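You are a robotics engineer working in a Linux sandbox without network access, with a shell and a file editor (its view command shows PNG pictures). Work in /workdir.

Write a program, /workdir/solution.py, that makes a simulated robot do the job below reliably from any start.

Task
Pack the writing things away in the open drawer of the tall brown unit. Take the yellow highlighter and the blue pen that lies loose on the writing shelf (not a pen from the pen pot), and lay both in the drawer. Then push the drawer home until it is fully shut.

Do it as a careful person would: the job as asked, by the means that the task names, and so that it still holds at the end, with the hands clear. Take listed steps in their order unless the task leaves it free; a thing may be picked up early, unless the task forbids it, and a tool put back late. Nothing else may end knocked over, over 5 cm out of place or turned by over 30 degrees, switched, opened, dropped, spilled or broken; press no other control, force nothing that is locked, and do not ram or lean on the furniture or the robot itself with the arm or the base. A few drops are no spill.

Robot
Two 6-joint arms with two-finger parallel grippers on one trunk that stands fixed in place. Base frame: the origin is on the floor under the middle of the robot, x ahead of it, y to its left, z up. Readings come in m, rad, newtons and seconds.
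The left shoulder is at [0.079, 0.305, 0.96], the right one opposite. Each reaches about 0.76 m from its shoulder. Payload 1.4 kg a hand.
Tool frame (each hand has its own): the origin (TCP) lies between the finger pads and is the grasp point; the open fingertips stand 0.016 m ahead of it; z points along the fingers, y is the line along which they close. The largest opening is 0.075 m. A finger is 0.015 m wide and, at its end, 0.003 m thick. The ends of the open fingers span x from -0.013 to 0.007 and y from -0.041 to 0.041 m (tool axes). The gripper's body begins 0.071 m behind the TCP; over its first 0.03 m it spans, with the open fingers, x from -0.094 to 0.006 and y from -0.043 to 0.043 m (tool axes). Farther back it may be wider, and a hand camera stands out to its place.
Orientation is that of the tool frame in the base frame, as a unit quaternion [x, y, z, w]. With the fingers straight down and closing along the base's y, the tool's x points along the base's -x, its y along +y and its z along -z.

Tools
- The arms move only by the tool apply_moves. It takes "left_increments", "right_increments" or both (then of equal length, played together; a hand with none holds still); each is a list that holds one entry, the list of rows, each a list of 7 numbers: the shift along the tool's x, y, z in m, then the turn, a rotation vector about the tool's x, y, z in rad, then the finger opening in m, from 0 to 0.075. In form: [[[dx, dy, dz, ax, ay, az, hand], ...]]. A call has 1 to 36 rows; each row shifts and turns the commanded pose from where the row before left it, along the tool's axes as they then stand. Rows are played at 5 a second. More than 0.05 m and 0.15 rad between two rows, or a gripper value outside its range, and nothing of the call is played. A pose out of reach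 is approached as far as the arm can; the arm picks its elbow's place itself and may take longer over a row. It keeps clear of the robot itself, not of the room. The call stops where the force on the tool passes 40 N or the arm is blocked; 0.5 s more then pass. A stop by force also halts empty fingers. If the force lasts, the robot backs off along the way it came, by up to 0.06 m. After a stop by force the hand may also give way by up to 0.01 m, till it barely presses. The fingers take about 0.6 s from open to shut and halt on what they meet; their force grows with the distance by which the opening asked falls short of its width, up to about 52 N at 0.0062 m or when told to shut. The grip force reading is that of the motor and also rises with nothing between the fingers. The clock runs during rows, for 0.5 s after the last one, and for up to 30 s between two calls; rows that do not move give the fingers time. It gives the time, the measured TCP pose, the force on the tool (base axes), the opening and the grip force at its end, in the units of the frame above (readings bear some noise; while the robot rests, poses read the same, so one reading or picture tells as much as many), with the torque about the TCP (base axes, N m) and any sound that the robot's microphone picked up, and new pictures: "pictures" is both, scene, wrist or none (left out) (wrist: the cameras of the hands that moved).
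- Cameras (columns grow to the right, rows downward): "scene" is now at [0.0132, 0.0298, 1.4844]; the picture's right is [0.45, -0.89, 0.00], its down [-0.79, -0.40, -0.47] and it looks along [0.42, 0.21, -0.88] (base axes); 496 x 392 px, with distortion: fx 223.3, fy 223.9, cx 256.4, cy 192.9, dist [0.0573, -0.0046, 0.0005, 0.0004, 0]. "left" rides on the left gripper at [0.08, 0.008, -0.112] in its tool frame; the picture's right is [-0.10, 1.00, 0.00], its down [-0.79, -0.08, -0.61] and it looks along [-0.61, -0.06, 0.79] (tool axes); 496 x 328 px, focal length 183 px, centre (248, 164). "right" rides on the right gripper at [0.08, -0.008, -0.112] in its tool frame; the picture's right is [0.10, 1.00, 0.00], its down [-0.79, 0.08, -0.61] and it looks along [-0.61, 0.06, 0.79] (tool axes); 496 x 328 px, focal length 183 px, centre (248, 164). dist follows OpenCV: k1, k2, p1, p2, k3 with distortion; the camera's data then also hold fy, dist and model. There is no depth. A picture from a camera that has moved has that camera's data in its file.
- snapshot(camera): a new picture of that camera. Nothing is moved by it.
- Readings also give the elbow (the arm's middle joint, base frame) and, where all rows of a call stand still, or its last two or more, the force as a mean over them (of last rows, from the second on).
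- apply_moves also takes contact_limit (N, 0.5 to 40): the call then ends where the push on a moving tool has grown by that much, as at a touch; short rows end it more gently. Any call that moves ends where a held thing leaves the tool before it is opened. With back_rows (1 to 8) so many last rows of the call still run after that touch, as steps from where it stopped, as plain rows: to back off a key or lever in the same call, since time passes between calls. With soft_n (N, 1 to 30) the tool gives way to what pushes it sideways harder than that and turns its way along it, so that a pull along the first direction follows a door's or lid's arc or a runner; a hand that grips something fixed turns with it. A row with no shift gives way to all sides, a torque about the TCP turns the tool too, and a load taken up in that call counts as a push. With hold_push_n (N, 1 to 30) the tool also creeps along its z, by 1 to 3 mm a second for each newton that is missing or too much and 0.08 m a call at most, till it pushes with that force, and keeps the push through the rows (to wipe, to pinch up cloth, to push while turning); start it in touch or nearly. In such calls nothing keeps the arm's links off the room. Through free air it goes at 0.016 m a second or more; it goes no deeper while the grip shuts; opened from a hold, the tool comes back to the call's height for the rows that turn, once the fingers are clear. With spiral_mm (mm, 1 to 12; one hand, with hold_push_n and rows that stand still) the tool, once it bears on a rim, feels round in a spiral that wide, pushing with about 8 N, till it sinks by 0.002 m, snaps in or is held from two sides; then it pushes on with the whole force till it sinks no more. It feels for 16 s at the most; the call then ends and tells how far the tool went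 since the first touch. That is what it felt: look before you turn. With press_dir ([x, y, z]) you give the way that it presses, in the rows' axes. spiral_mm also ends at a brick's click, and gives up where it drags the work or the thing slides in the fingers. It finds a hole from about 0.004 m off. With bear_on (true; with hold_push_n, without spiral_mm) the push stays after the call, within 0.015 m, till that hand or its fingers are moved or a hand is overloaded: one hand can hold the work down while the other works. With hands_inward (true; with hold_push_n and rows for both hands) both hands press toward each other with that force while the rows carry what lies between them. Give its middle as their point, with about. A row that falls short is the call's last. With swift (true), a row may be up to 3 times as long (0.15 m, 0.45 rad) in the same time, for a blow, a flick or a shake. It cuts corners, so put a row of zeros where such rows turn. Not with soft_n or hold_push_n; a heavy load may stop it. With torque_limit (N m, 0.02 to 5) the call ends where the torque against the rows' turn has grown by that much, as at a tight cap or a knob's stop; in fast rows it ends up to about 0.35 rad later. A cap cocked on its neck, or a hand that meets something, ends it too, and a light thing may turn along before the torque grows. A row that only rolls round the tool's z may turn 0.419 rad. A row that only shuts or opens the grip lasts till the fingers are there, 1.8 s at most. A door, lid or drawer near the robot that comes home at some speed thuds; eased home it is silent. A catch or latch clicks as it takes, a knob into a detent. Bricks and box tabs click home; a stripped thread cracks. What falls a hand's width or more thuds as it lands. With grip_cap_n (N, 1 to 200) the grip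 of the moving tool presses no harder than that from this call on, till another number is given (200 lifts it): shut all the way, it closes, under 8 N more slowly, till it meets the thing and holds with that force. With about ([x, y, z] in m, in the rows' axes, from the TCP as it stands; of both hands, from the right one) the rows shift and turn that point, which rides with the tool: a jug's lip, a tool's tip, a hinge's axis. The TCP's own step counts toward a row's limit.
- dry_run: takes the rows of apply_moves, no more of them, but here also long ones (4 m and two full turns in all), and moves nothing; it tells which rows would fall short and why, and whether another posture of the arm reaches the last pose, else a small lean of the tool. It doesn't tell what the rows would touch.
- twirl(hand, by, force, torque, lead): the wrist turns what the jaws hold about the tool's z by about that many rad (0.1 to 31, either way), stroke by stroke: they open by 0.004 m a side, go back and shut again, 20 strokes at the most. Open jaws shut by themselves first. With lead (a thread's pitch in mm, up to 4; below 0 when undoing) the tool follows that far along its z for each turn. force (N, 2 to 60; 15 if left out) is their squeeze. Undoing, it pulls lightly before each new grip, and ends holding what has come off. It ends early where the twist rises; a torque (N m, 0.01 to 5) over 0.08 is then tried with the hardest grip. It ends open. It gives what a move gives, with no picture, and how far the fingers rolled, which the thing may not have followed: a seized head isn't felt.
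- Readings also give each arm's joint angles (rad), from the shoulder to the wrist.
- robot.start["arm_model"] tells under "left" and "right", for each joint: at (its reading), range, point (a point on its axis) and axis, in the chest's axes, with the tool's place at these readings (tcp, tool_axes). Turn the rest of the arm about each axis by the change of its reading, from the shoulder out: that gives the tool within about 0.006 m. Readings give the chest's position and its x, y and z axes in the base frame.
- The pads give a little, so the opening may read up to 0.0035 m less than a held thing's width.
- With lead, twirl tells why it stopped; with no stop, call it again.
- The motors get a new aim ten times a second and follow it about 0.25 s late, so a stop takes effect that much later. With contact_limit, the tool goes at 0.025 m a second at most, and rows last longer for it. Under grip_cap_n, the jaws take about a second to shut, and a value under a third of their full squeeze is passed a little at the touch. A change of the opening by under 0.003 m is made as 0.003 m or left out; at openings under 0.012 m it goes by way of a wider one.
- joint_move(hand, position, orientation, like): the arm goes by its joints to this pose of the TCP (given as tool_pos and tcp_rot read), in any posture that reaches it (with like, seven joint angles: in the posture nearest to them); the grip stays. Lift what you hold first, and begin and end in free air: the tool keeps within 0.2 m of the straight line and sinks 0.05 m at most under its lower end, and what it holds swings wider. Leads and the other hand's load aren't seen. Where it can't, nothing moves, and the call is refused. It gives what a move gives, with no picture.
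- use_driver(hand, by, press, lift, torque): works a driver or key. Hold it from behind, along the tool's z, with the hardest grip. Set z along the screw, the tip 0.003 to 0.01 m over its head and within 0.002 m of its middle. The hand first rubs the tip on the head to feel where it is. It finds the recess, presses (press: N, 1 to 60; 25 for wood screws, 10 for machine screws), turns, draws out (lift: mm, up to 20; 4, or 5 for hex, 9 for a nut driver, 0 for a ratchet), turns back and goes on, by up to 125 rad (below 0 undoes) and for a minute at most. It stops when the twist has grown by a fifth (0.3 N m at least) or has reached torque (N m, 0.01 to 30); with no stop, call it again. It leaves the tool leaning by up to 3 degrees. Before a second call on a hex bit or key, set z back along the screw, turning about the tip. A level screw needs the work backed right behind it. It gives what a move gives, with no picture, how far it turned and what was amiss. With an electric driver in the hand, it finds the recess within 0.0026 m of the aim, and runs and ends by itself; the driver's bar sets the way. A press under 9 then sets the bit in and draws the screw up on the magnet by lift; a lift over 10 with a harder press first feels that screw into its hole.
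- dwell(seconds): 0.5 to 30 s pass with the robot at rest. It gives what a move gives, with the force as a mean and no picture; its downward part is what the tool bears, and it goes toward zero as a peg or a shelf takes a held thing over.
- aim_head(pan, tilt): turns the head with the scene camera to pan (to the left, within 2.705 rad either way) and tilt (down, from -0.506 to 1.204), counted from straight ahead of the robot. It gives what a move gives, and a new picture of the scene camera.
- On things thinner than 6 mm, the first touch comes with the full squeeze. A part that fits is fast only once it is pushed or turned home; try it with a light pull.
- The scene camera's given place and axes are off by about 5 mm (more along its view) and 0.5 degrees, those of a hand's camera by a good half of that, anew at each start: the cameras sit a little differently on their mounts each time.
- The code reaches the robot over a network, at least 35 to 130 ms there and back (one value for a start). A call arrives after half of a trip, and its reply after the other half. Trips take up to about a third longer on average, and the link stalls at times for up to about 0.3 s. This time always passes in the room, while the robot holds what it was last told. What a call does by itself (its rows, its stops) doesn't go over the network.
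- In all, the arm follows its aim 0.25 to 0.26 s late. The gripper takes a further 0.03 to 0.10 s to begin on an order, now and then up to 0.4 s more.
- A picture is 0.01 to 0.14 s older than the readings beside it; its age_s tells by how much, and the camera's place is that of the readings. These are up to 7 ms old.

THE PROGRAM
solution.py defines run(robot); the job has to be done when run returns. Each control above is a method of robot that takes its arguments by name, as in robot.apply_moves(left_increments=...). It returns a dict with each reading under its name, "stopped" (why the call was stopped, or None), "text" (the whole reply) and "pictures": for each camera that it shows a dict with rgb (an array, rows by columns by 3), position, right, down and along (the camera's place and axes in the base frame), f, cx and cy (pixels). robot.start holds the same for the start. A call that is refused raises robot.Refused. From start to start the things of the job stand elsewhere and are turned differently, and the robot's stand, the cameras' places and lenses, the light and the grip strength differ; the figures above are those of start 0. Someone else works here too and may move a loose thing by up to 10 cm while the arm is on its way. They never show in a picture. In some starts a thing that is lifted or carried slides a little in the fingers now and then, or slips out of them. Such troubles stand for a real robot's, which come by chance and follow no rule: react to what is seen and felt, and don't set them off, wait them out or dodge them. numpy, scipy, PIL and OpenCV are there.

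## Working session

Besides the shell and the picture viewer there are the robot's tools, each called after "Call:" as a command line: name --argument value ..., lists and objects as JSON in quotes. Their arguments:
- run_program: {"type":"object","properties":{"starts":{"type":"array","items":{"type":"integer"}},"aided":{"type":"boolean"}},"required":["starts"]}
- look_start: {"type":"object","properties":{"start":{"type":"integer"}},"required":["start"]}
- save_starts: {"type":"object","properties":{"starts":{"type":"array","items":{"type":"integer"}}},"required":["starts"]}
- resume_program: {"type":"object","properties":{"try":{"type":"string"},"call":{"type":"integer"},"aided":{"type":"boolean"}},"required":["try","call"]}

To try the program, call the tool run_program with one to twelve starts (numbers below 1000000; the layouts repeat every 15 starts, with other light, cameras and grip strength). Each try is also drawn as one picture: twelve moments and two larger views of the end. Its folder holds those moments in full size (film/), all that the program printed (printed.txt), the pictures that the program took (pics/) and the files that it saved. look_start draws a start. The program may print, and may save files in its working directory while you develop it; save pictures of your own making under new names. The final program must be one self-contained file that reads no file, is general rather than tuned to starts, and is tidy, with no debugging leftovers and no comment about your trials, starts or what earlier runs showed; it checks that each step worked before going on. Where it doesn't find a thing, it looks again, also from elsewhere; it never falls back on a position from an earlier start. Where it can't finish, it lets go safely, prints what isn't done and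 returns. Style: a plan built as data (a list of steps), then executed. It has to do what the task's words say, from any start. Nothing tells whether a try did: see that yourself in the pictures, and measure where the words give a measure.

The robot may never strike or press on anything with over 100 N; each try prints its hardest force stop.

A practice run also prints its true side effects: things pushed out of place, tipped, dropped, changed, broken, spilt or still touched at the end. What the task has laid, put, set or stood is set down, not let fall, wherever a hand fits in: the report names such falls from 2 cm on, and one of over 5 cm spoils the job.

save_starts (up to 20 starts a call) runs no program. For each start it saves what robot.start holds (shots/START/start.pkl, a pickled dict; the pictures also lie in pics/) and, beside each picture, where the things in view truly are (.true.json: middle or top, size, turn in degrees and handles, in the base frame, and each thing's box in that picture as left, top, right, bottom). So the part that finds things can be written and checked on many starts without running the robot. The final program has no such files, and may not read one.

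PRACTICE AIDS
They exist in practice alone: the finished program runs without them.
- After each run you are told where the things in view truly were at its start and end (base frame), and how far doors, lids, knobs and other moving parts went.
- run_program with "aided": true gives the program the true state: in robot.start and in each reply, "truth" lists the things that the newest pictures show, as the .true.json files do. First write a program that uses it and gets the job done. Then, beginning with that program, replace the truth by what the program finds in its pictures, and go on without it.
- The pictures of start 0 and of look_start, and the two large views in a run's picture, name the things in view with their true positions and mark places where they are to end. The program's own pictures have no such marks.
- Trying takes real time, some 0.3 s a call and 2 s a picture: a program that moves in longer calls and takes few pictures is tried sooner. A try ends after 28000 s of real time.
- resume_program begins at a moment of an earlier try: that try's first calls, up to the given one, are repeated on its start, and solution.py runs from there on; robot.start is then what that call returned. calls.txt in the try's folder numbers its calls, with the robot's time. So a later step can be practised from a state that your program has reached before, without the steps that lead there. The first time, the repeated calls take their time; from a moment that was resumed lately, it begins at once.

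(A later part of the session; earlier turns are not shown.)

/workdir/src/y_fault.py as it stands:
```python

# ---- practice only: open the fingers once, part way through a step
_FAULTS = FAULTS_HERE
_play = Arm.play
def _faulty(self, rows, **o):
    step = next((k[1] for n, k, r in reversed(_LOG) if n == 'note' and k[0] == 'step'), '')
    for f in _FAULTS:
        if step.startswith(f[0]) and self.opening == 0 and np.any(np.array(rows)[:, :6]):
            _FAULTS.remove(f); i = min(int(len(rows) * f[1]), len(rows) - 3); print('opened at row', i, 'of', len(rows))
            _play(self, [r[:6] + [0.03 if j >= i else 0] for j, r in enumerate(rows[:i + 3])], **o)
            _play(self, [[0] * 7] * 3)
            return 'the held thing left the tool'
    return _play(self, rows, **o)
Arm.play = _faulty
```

```bash
cd /workdir && wc -l src/*.py && cat build.sh fault.sh && python3 lv.py 021_start27 'find the high|bring' 20
```

```text
   53 src/a_head.py
  121 src/b_vision.py
  223 src/c_space.py
  118 src/d_arm.py
  356 src/e_job.py
   14 src/y_fault.py
   30 src/z_dev.py
  915 total
#!/bin/bash
cd /workdir; cat src/[a-e]_*.py > solution.py; [ "$1" = dev ] && cat src/z_dev.py >> solution.py; python3 -c "import solution" && wc -l solution.py
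#!/bin/bash
cd /workdir; ./build.sh dev; sed "s/FAULTS_HERE/$1/" src/y_fault.py >> solution.py
== find the highlighter
   see highlighter [0.226 0.371 0.738] ang 48 L 0.124 W 0.021 c 0.40
== bring the hand over the highlighter
9 l t16 rows 17 [0.211 0.373 0.887] head 48 lean -1 pitch 23 w 0.0384 F [-7.1, -3.2, -2.0]   
   see highlighter 
   ('fail', 'bring the hand over the highlighter', 'the highlighter is not where it was seen')
== find the highlighter
   see highlighter [0.194 0.354 0.738] ang 49 L 0.062 W 0.016 c 0.26
== bring the hand over the highlighter
13 l t19 rows 3 [0.183 0.359 0.88 ] head 49 lean 0 pitch 16 w 0.0384 F [2.0, 1.6, 1.1]   
   see highlighter [0.171 0.356 0.738] ang 48 L 0.096 W 0.017 c 0.43
16 l t22 rows 5 [0.163 0.356 0.82 ] head 49 lean 0 pitch 14 w 0.0384 F [3.9, 2.9, 0.2]   
   see highlighter [0.16  0.361 0.738] ang 49 L 0.124 W 0.017 c 0.50
19 l t24 rows 4 [0.152 0.361 0.781] head 49 lean 0 pitch 14 w 0.0384 F [5.4, 2.5, -0.6]   
   see highlighter [0.166 0.366 0.738] ang 49 L 0.130 W 0.018 c 0.48
== find the highlighter
   see highlighter 
   see highlighter 
35 l t59 rows 22 [-0.118  0.671  0.962] head 50 lean 1 pitch -0 w 0.0380 F [0.7, -1.9, -1.7]   
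   see highlighter 
```

```bash
cd /workdir && cat src/a_head.py src/b_vision.py
```

```text
"""Lay the highlighter and the loose pen in the open drawer, then push the drawer shut.

The head camera finds the drawer, which fixes the room frame: its origin is on the floor
under the middle of the drawer's slot, "depth" runs into the furniture and "side" to the left.
The left hand fetches each thing, guided by its own camera; the right hand shuts the drawer.
Lengths are in metres, angles in radians and forces in newtons.
"""
from collections import Counter, namedtuple
from contextlib import suppress
from itertools import product

import cv2
import numpy as np
from scipy.ndimage import gaussian_filter1d
from scipy.optimize import least_squares
from scipy.spatial.transform import Rotation

DEG = np.pi / 180
UP = np.array([0.0, 0.0, 1.0])

# The furniture's dimensions.
SHELF_TOP = 0.72
PAPERS_TOP = 0.745
DRAWER_FLOOR = 0.735
DRAWER_RIM = 0.812
DRAWER_HALF_WIDTH = 0.185
DRAWER_WALL = 0.018
FRONT_BOTTOM, FRONT_TOP = 0.70, 0.83
UNIT_SIDE = 0.23
SHELF_DEPTH = 0.33
MUG_RADIUS, MUG_TOP = 0.054, 0.855

# The robot's dimensions.
ARM_BASE = {"left": np.array([0.06, 0.3, 0.0]), "right": np.array([0.06, -0.3, 0.0])}
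SHOULDER_OUT, SHOULDER_HEIGHT = 0.02, 0.96
UPPER_ARM, FOREARM, FOREARM_CRANK, WRIST_LINK = 0.264, 0.2522, 0.24, 0.074
MOTOR_RADIUS, LINK_RADIUS = 0.041, 0.052
PITCH_RANGE, ROLL_RANGE = 1.53, 2.05
PLATE = np.array([[-0.08, -0.431, 0.79], [0.16, 0.431, 0.862]])
WRIST = np.array([-0.044, 0.0, -0.166])
PINCH = np.array([-0.003, 0.0, 0.009])
FINGERTIP = 0.016
FINGERS_DOWN = np.diag([-1.0, 1.0, -1.0])


class Failed(Exception):
    """A step did not work."""


def level(angle):
    """The level unit vector at this angle from the base's x."""
    return np.stack([np.cos(angle), np.sin(angle), np.zeros_like(angle)], axis=-1)


# ---------------------------------------------------------------------------- seeing

Bar = namedtuple("Bar", "centre angle length width contrast", defaults=[0.0])


def project(picture, points):
    """Pixel columns and rows of points in the base frame; -1 where the lens can't see them."""
    axes = np.array([picture["right"], picture["down"], picture["along"]])
    x, y, z = np.moveaxis((points - picture["position"]) @ axes.T, -1, 0)
    x, y = x / np.maximum(z, 1e-3), y / np.maximum(z, 1e-3)
    k1, k2, p1, p2, k3 = picture.get("dist", np.zeros(5))
    r2 = x * x + y * y
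    gain = 1 + r2 * (k1 + r2 * (k2 + r2 * k3))
    column = picture["f"] * (x * gain + 2 * p1 * x * y + p2 * (r2 + 2 * x * x)) + picture["cx"]
    row = picture.get("fy", picture["f"]) * (y * gain + 2 * p2 * x * y + p1 * (r2 + 2 * y * y)) + picture["cy"]
    seen = (z > 0.01) & (r2 < 4)
    return np.where(seen, column, -1).astype(np.float32), np.where(seen, row, -1).astype(np.float32)


def top_view(picture, values, centre, angle, along, across):
    """A per-pixel map as it lies on the level plane through centre; columns run along angle."""
    points = centre + along[None, :, None] * level(angle) + across[:, None, None] * level(angle + 90 * DEG)
    return cv2.remap(values, *project(picture, points), cv2.INTER_LINEAR)


def ticks(half, step):
    """Evenly spaced offsets from -half to half."""
    count = int(round(half / step))
    return np.arange(-count, count + 1) * step


def log_colours(picture, grey_points):
    """Log red, green and blue, balanced on points of the robot's own grey surfaces."""
    logs = np.log(cv2.GaussianBlur(picture["rgb"].astype(np.float32), (0, 0), 0.6) + 10)
    column, row = project(picture, grey_points)
    seen = (column >= 0) & (column < logs.shape[1]) & (row >= 0) & (row < logs.shape[0])
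    samples = logs[row[seen].astype(int), column[seen].astype(int)] if seen.any() else logs.reshape(-1, 3)
    cast = np.median(samples - samples.mean(axis=1, keepdims=True), axis=0)
    return np.moveaxis(logs - cast, -1, 0)


def vivid_yellow(red, green, blue):
    return np.maximum(green - blue - np.abs(red - green) - 0.1, 0)


def vivid_blue(red, green, blue):
    return np.maximum(blue - np.maximum(red, (red + green) / 2) - 0.05, 0)


def pale_wood(red, green, blue):
    return np.clip(green - np.median(green), 0, 0.7) * np.clip((red + green - 2 * blue) / 0.5, 0, 1) / 0.7


def cream_glaze(red, green, blue):
    return np.clip((green - blue - 0.15) / 0.15, 0, 1) * np.clip((green - np.median(green) + 0.3) / 0.3, 0, 1)


def mean_over(view, patch):
    """The mean of a view under a patch, for every place of the patch."""
    return cv2.filter2D(view, -1, patch.astype(np.float32) / patch.sum())


def spot_bar(picture, values, window, length, width, step):
    """The level bar of this size in the window that stands out most from all four sides."""
    reach = length / 2 + 14 * step
    along, across = ticks(window.length / 2 + reach, step), ticks(window.width / 2 + reach, step)
    view = top_view(picture, values, window.centre, window.angle, along, across)
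    inside = np.outer(np.abs(across) <= window.width / 2, np.abs(along) <= window.length / 2)
    x, y = np.meshgrid(*[ticks(np.hypot(reach, width / 2), step)] * 2)
    found = []
    for turn in np.arange(0, 180, 5) * DEG:
        u, v = x * np.cos(turn) + y * np.sin(turn), y * np.cos(turn) - x * np.sin(turn)
        beside, between = np.abs(u) <= length / 2, np.abs(v) <= max(width / 2 - step, step)
        flanks = [beside & (np.abs(sign * v - width / 2 - 3.5 * step) <= 2 * step) for sign in (-1, 1)]
        ends = [between & (np.abs(sign * u - length / 2 - 9 * step) <= 5 * step) for sign in (-1, 1)]
        around = np.max([mean_over(view, patch) for patch in flanks + ends], axis=0)
        contrast = np.where(inside, mean_over(view, beside & between) - around, -np.inf)
        row, column = np.unravel_index(contrast.argmax(), contrast.shape)
        centre = window.centre + along[column] * level(window.angle) + across[row] * level(window.angle + 90 * DEG)
        found.append(Bar(centre, window.angle + turn, length, width, float(contrast[row, column])))
    return max(found, key=lambda bar: bar.contrast)


def spot_upright(picture, values, window, height, radius):
    """The foot of the upright round thing in the window: what fills its outline at all heights."""
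    step = 0.004
    along, across = ticks(window.length / 2, step), ticks(window.width / 2, step)
    views = [top_view(picture, values, window.centre + share * height * UP, window.angle, along, across)
             for share in (0, 0.5, 1)]
    disc = np.hypot(*np.meshgrid(*[ticks(radius, step)] * 2)) <= radius
    filled = mean_over(np.min(views, axis=0), disc)
    rows, columns = np.nonzero(filled >= 0.9 * filled.max())
    centre = (window.centre + np.median(along[columns]) * level(window.angle)
              + np.median(across[rows]) * level(window.angle + 90 * DEG))
    return Bar(centre, 0.0, 2 * radius, 2 * radius, float(filled.max()))


def edge_pair(profile, offsets, size, blur):
    """Where a profile steps up near -size / 2 and down near size / 2, and how sharply."""
    slope = gaussian_filter1d(profile, blur, order=1)
    play = offsets[-1] - size / 2
    rise = np.where(offsets < min(play - size / 2, 0), slope, -np.inf).argmax()
    fall = np.where(offsets > max(size / 2 - play, 0), slope, np.inf).argmin()
    return offsets[rise], offsets[fall], slope[rise] - slope[fall]


def outline_bar(picture, values, bar, play, step):
    """Refine a bar's place, angle and size on its four edges, each up to play away."""
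    along, across = ticks(bar.length / 2 + play[0], step), ticks(bar.width / 2 + play[1], step)
    fits = []
    for angle in bar.angle + ticks(8, 0.5) * DEG:
        view = top_view(picture, values, bar.centre, angle, along, across)
        near, far, sharpness = edge_pair(view[:, np.abs(along) < 0.42 * bar.length].mean(axis=1),
                                         across, bar.width, 1.5)
        fits.append((sharpness, angle, near, far, view))
    _, angle, near, far, view = max(fits, key=lambda fit: fit[0])
    tail, head, _ = edge_pair(view[(across >= near) & (across <= far)].mean(axis=0), along, bar.length, 4)
    centre = bar.centre + (tail + head) / 2 * level(angle) + (near + far) / 2 * level(angle + 90 * DEG)
    return Bar(centre, angle, head - tail, far - near, bar.contrast)
```

```bash
cd /workdir && cat src/c_space.py src/d_arm.py
```

```text
# ---------------------------------------------------------------------------- the room and the arms in it


class Room:
    """The furniture's frame, and the boxes in it that the arms keep away from."""

    def __init__(self, origin, angle, gap):
        self.origin, self.angle, self.gap = origin, angle, gap
        self.axes = np.array([level(angle), level(angle + 90 * DEG), UP])
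        self.mug = None
        inner, outer = DRAWER_HALF_WIDTH, DRAWER_HALF_WIDTH + DRAWER_WALL
        boxes = [  # least corner, greatest corner, wanted distance, whether a touch is ruled out
            ((0, -2, 0), (1, UNIT_SIDE, 2), 0.05, True),                                     # tall unit
            ((-0.026, -0.04, 0.88), (0, 0.04, 1.04), 0.04, True),                            # its handles
            ((SHELF_DEPTH + 0.03, 0, 0), (1, 2, 2), 0.05, True),                             # wall
            ((0.15, 0, 1.28), (1, 2, 2), 0.04, True),                                        # wall cupboard
            ((-gap - DRAWER_WALL, -0.215, FRONT_BOTTOM), (0.01 - gap, 0.215, FRONT_TOP), 0.04, True),
            ((-gap, inner, FRONT_BOTTOM), (0, outer, DRAWER_RIM), 0.03, True),
            ((-gap, -outer, FRONT_BOTTOM), (0, -inner, DRAWER_RIM), 0.03, True),
            ((-1, -2, 0), (-0.2, -0.2, 0.85), 0.04, False),                                  # coat on its chair
            ((0.02, 0.68, 0), (1, 2, 0.80), 0.03, False),                                    # letter tray
            ((0.135, 0.59, 0), (1, 2, 0.85), 0.03, False),                                   # glassware
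            ((0.24, 0.53, 0), (1, 2, 0.90), 0.03, False),                                    # pen pot
        ]
        self.low, self.high, self.wanted, self.firm = (np.array(column) for column in zip(*boxes))

    def place(self, depth, side, height):
        return self.origin + np.array([depth, side, height]) @ self.axes

    def local(self, points):
        return (points - self.origin) @ self.axes.T

    def over_shelf(self, point):
        return self.local(point)[1] > UNIT_SIDE

    def support(self, point):
        """The height of the lowest surface that a thing can lie on here."""
        return SHELF_TOP if self.over_shelf(point) else DRAWER_FLOOR

    def overhang(self, points):
        """How far points are from being well over the shelf or the drawer, which would catch a falling thing."""
        low = np.array([[0.05, UNIT_SIDE], [0.02 - self.gap, 0.02 - DRAWER_HALF_WIDTH]])
        high = np.array([[SHELF_DEPTH, 1], [0, DRAWER_HALF_WIDTH - 0.02]])
        return np.maximum(box_distance(self.local(points)[:, None, :2], low, high).min(axis=1), 0)

    def shelf_window(self, height):
        """The shelf without its back strip, where the pen pot stands."""
        return Bar(self.place(0.12, UNIT_SIDE + 0.32, height), self.angle, 0.25, 0.64)

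    def drawer_window(self, height):
        return Bar(self.place(-self.gap / 2, 0, height), self.angle, self.gap, 2 * DRAWER_HALF_WIDTH)


def strung(*rods):
    """Balls (x, y, z, radius) strung along rods, each given by its two ends and its radius."""
    balls = []
    for start, end, radius in rods:
        count = int(np.linalg.norm(np.subtract(end, start)) / max(radius, 0.015)) + 2
        balls += [[*centre, radius] for centre in np.linspace(start, end, count)]
    return np.array(balls)


HAND = strung(
    *[((0, 0.016 * y, 0.008), (0.003, 0.034 * y, -0.053), 0.008) for y in (-1, 1)],          # fingers
    *[((-0.004, 0.018 * y, 0.011), (-0.078, 0.038 * y, -0.055), 0.005) for y in (-1, 1)],
    *[((0.002, 0.036 * y, -0.062), (-0.088, 0.036 * y, -0.062), 0.011) for y in (-1, 1)],    # their rail
    *[((x, -0.03, -0.062), (x, 0.03, -0.062), 0.014) for x in (-0.003, -0.085)],
    ((-0.044, 0, -0.08), (-0.044, 0, -0.166), 0.037),                                        # motor
    ((-0.02, 0.008, -0.134), (0.09, 0.008, -0.125), 0.01),                                   # camera
    ((0.08, 0.008, -0.12), (0.087, 0.008, -0.132), 0.018),
)


def hand_rotation(heading, pitch, lean):
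    """The tool's axes with the camera behind, the fingers tipped ahead by pitch and to the left by lean."""
    angles = np.stack(np.broadcast_arrays(heading, lean, -pitch), axis=-1)
    return Rotation.from_euler("ZXY", angles).as_matrix() @ FINGERS_DOWN


def posture_of(hand, position, rotation):
    """A tool pose as swing, radius and height of the wrist, then pitch, lean and roll at the wrist."""
    x, y, z = np.moveaxis(position + rotation @ WRIST - ARM_BASE[hand], -1, 0)
    swing = np.arctan2(y, x)
    relative = Rotation.from_rotvec(-swing[..., None] * UP) * Rotation.from_matrix(rotation @ FINGERS_DOWN)
    return np.concatenate([np.stack([swing, np.hypot(x, y), z], axis=-1), relative.as_euler("YXZ") * [-1, 1, 1]], -1)


def pose_of(hand, postures):
    """The tool positions and rotations of these postures."""
    swing, radius, height = postures[:, :1], postures[:, 1:2], postures[:, 2:3]
    turn = Rotation.from_rotvec(swing * UP) * Rotation.from_euler("YXZ", postures[:, 3:] * [-1, 1, 1])
    rotation = turn.as_matrix() @ FINGERS_DOWN
    return ARM_BASE[hand] + radius * level(swing[:, 0]) + height * UP - rotation @ WRIST, rotation


def between(path, count):
    """The path with each leg cut into count pieces."""
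    share = np.linspace(0, 1, count, endpoint=False)[None, :, None]
    return np.r_[(path[:-1, None] * (1 - share) + path[1:, None] * share).reshape(-1, 6), path[-1:]]


def box_distance(points, low, high):
    beyond = np.maximum(low - points, points - high)
    return np.linalg.norm(np.maximum(beyond, 0), axis=-1) + np.minimum(beyond.max(axis=-1), 0)


def rod_distance(points, start, end):
    span = end - start
    share = np.clip(((points - start) * span).sum(-1) / (span * span).sum(-1), 0, 1)
    return np.linalg.norm(points - start - share[..., None] * span, axis=-1)


class Planner:
    """Rates one arm's postures by their distance from the robot itself and the room, and plans with that."""

    WEIGHTS = np.array([0.3, 1, 1, 0.2, 0.2, 0.08])

    def __init__(self, hand, room, cargo):
        self.hand, self.room, self.cargo = hand, room, cargo
        self.balls = HAND if cargo is None else np.r_[HAND, cargo]

    def linkage(self, postures):
        """Shoulder, elbow and the two wrist joints, and how far the arm is from the ends of its range."""
        swing, radius, height, pitch, _, roll = postures.T
        out = radius - WRIST_LINK * np.sin(pitch) - SHOULDER_OUT
        up = height + WRIST_LINK * np.cos(pitch) - SHOULDER_HEIGHT
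        span, slope = np.hypot(out, up), np.arctan2(out, up)
        upper = slope - np.arccos(np.clip((span**2 + UPPER_ARM**2 - FOREARM**2) / (2 * span * UPPER_ARM), -1, 1))
        lower = slope + np.arccos(np.clip((span**2 + FOREARM**2 - UPPER_ARM**2) / (2 * span * FOREARM), -1, 1))
        joints = [ARM_BASE[self.hand] + (SHOULDER_OUT + x)[:, None] * level(swing) + (SHOULDER_HEIGHT + z)[:, None] * UP
                  for x, z in [(0 * out, 0 * up), (UPPER_ARM * np.sin(upper), UPPER_ARM * np.cos(upper)), (out, up),
                               (radius - SHOULDER_OUT, height - SHOULDER_HEIGHT)]]
        spare = [UPPER_ARM + FOREARM - span, 0.1 * (ROLL_RANGE - np.abs(roll)),
                 0.1 * (PITCH_RANGE - np.abs(np.pi - pitch - lower - FOREARM_CRANK))]
        return [joint[:, None] for joint in joints], spare

    def distances(self, postures):
        """Distance to each obstacle per posture, the distance wanted, and whether a touch is ruled out."""
        position, rotation = pose_of(self.hand, postures)
        centres, radii = position[:, None] + self.balls[:, :3] @ rotation.transpose(0, 2, 1), self.balls[:, 3]
        (shoulder, elbow, wrist_top, wrist), spare = self.linkage(postures)
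        base = ARM_BASE[self.hand] + PLATE[1, 2] * UP
        own = [box_distance(centres, *PLATE), rod_distance(centres, shoulder, elbow) - 0.044,
               rod_distance(centres, base, base + 0.1 * UP) - 0.042,
               box_distance(centres, base - [0.04, 0.1, 0], base + [0.04, 0.1, 0.02])]
        gaps = np.stack(spare + [(gap - radii).min(axis=1) for gap in own], axis=1)
        wanted, firm = np.full(gaps.shape[1], 0.02), np.full(gaps.shape[1], True)
        if self.room is None:
            return gaps, wanted, firm
        swing, pitch = postures[:, None, 0], postures[:, None, 3:4]
        motor = [wrist + out * (np.cos(pitch) * level(swing) + np.sin(pitch) * UP) for out in (0.04, 0.075)]
        links = [wrist + (wrist_top - wrist) * share for share in (0.5, 1)]
        links += [wrist_top + (elbow - wrist_top) * share for share in (0.15, 0.3, 0.5, 0.75, 1)]
        centres = np.concatenate([centres, *motor, *links], axis=1)
        radii = np.r_[radii, [MOTOR_RADIUS] * len(motor), [LINK_RADIUS] * len(links)]
        room = self.room
        boxes = box_distance(room.local(centres)[:, None], room.low[:, None], room.high[:, None]) - radii
        gaps, wanted, firm = np.c_[gaps, boxes.min(axis=2)], np.r_[wanted, room.wanted], np.r_[firm, room.firm]
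        if room.mug is None:
            return gaps, wanted, firm
        beyond = np.stack([np.linalg.norm((centres - room.mug)[..., :2], axis=-1), centres[..., 2]], axis=-1)
        mug = box_distance(beyond, -1, np.array([MUG_RADIUS, MUG_TOP])) - radii
        return np.c_[gaps, mug.min(axis=1)], np.r_[wanted, 0.025], np.r_[firm, False]

    def strain(self, postures):
        """Per posture and obstacle: 0 at the wanted distance, growing steeply toward a touch."""
        gaps, wanted, firm = self.distances(postures)
        return np.maximum(1 - gaps / wanted, 0) ** 2 * np.where(firm, 1.5, 1)

    def clear(self, postures):
        gaps, _, firm = self.distances(postures)
        return gaps[:, firm].min(axis=1) > 0.002

    def overhang(self, postures):
        if self.cargo is None:
            return np.zeros(len(postures))
        position, rotation = pose_of(self.hand, postures)
        return self.room.overhang(position + rotation @ self.cargo[:, :3].mean(axis=0))

    def best(self, position, rotation, heights, dislike):
        """Indices of the tool poses that are clear at all these heights, the roomiest and best liked first."""
        cost, clear = dislike.copy(), True
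        for height in heights:
            postures = posture_of(self.hand, position * [1, 1, 0] + height * UP, rotation)
            cost += (self.strain(postures) ** 2).sum(axis=1) / len(heights)
            clear = clear & self.clear(postures)
        return [index for index in np.argsort(cost) if clear[index]]

    def ease(self, posture):
        """The nearest posture with room around it."""
        def misfit(other):
            return np.r_[(other - posture) * self.WEIGHTS * 5, self.strain(other[None])[0]]
        return least_squares(misfit, posture, x_scale=0.02 / self.WEIGHTS, max_nfev=30).x

    def routes(self, start, goal):
        """Clear paths from start to goal, each out of another first guess.

        They are bent away from obstacles, and so that a carried thing is over the bare floor only briefly.
        """
        straight = np.linspace(start, goal, 6)
        guesses = [straight]
        for roll in (-1, 1):
            tucked = straight.copy()
            tucked[1:-1, 2] = np.maximum(tucked[1:-1, 2], 1.09)
            tucked[2:-2, [1, 5]] = 0.2, roll
            guesses.append(tucked)

        def path_of(inner):
            return np.vstack([start, inner.reshape(-1, 6), goal])

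        def misfit(inner):
            path = path_of(inner)
            fine, sag = between(path, 6), np.maximum(min(start[2], goal[2]) - path[:, 2], 0)
            return np.r_[(np.diff(path, axis=0) * self.WEIGHTS).ravel(), 20 * sag,
                         0.3 * self.strain(fine).ravel(), 0.5 * self.overhang(fine)]

        scale = np.tile(0.02 / self.WEIGHTS, 4)
        fits = [least_squares(misfit, guess[1:-1].ravel(), x_scale=scale, ftol=0.01, max_nfev=30)
                for guess in (guesses if self.strain(between(straight, 6)).max() > 1 else guesses[:1])]
        paths = [path_of(fit.x) for fit in sorted(fits, key=lambda fit: fit.cost)]
        return [path for path in paths if self.clear(between(path, 12)[8:]).all()]


# ---------------------------------------------------------------------------- moving


class Arm:
    """One arm: its readings, and moves that are checked before and after they are played."""

    def __init__(self, job, name):
        self.job, self.name = job, name
        self.opening = 0.032
        self.cargo = None

    @property
    def position(self):
        return np.array(self.job.reading[f"{self.name}_tool_pos"])

    @property
    def rotation(self):
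        return Rotation.from_quat(self.job.reading[f"{self.name}_tcp_rot"]).as_matrix()

    @property
    def pinch(self):
        return self.position + self.rotation @ PINCH

    @property
    def posture(self):
        return posture_of(self.name, self.position, self.rotation)

    @property
    def planner(self):
        return Planner(self.name, self.job.room, self.cargo)

    def rows(self, path, step):
        """Increments that follow a path of postures at an even pace."""
        fine = between(path, 12)
        position, rotation = pose_of(self.name, fine)
        turns = Rotation.from_matrix(rotation[:-1].transpose(0, 2, 1) @ rotation[1:]).magnitude()
        effort = np.r_[0, np.cumsum(np.maximum(np.linalg.norm(np.diff(position, axis=0), axis=1), turns / 4) / step)]
        marks = np.linspace(0, effort[-1], int(effort[-1]) + 2)
        position, rotation = pose_of(self.name, np.stack([np.interp(marks, effort, row) for row in fine.T], axis=1))
        shifts = np.einsum("nji,nj->ni", rotation[:-1], np.diff(position, axis=0))
        turns = Rotation.from_matrix(rotation[:-1].transpose(0, 2, 1) @ rotation[1:]).as_rotvec()
        return np.c_[shifts, turns, np.full(len(shifts), self.opening)].tolist()

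    def play(self, rows, **options):
        """Play rows; tells why they were stopped, if they were."""
        for first in range(0, len(rows), 36):
            self.job.reading = self.job.robot.apply_moves(**{f"{self.name}_increments": [rows[first:first + 36]]},
                                                          **options)
            if self.job.reading["stopped"]:
                return self.job.reading["stopped"]
        return None

    def reaches(self, path):
        """Whether the robot itself rates the whole path as in reach."""
        step = 0.03
        while len(rows := self.rows(path, step)) > 36:
            step *= 1.3
        return "fall short" not in self.job.robot.dry_run(**{f"{self.name}_increments": [rows]})["text"]

    def go(self, goal, step=0.03):
        """Move to a posture by a clear route, and make sure of having got there."""
        path = next((path for path in self.planner.routes(self.posture, goal) if self.reaches(path)), None)
        if path is None:
            raise Failed(f"the {self.name} arm finds no clear way")
        stopped = self.play(self.rows(path, step) + [[0] * 6 + [self.opening]])
        if stopped or np.linalg.norm(self.position - pose_of(self.name, goal[None])[0]) > 0.025:
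            raise Failed(f"the {self.name} arm did not arrive ({stopped or 'it fell short'})")

    def slide(self, position, rotation=None, step=0.01, **options):
        """Move the tool along a straight line; tells why it was stopped, if it was."""
        start, end = self.rotation, self.rotation if rotation is None else rotation
        share = np.linspace(0, 1, 7)[:, None]
        turned = start @ Rotation.from_rotvec(share * Rotation.from_matrix(start.T @ end).as_rotvec()).as_matrix()
        path = posture_of(self.name, self.position + share * (position - self.position), turned)
        return self.play(self.rows(path, step), **options)

    def rise(self, height):
        """Move straight up to about this height, in a second go if the soft joints fall short of it."""
        for _ in range(2):
            if self.position[2] < height - 0.012:
                self.slide(self.position * [1, 1, 0] + height * UP)

    def touch_down(self, support, limits):
        """Sink until the fingertips bear on something, at the lowest on a support of this height.

        The joints' friction can end a guarded move in free air, so a stop above that support
        only counts once a try with the next force limit gains nothing. After a move that
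        was not stopped, the way that the tool did not follow is taken back, lest it keep pressing.
        """
        spot, lowest, reached = self.position * [1, 1, 0], support + FINGERTIP - 0.008, np.inf
        for limit in limits:
            stopped = self.slide(spot + lowest * UP, step=0.003, contact_limit=limit)
            gain, reached = reached - self.position[2], self.position[2]
            if not stopped:
                self.slide(self.position + max(reached - lowest - 0.004, 0) * UP)
            if not stopped or reached < lowest + 0.015 or gain < 0.0015:
                return

    def set_fingers(self, opening):
        self.opening = opening
        self.play([[0] * 6 + [opening]] * 4)

    def holds(self, thing):
        return self.opening == 0 and -0.007 < self.job.reading[f"{self.name}_grip_width"] - thing.width < 0.003

    def load(self, thing, centre):
        """Count a thing as part of the hand, with the middle of its barrel at centre."""
        offset, half = (centre - self.pinch) @ self.rotation[:, 0], thing.length / 2 + thing.overhang
        ends = PINCH + np.outer([offset - half, offset + half], [1, 0, 0])
        self.cargo = strung((*ends, thing.width / 2))

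    def look(self):
        """A new picture of the hand's camera, and its balanced colours."""
        picture = self.job.robot.snapshot(camera=self.name)["pictures"][self.name]
        rail = np.array(list(product([0], ticks(0.03, 0.005), ticks(0.015, 0.005) - 0.075)))
        return picture, log_colours(picture, self.position + rail @ self.rotation.T)
```

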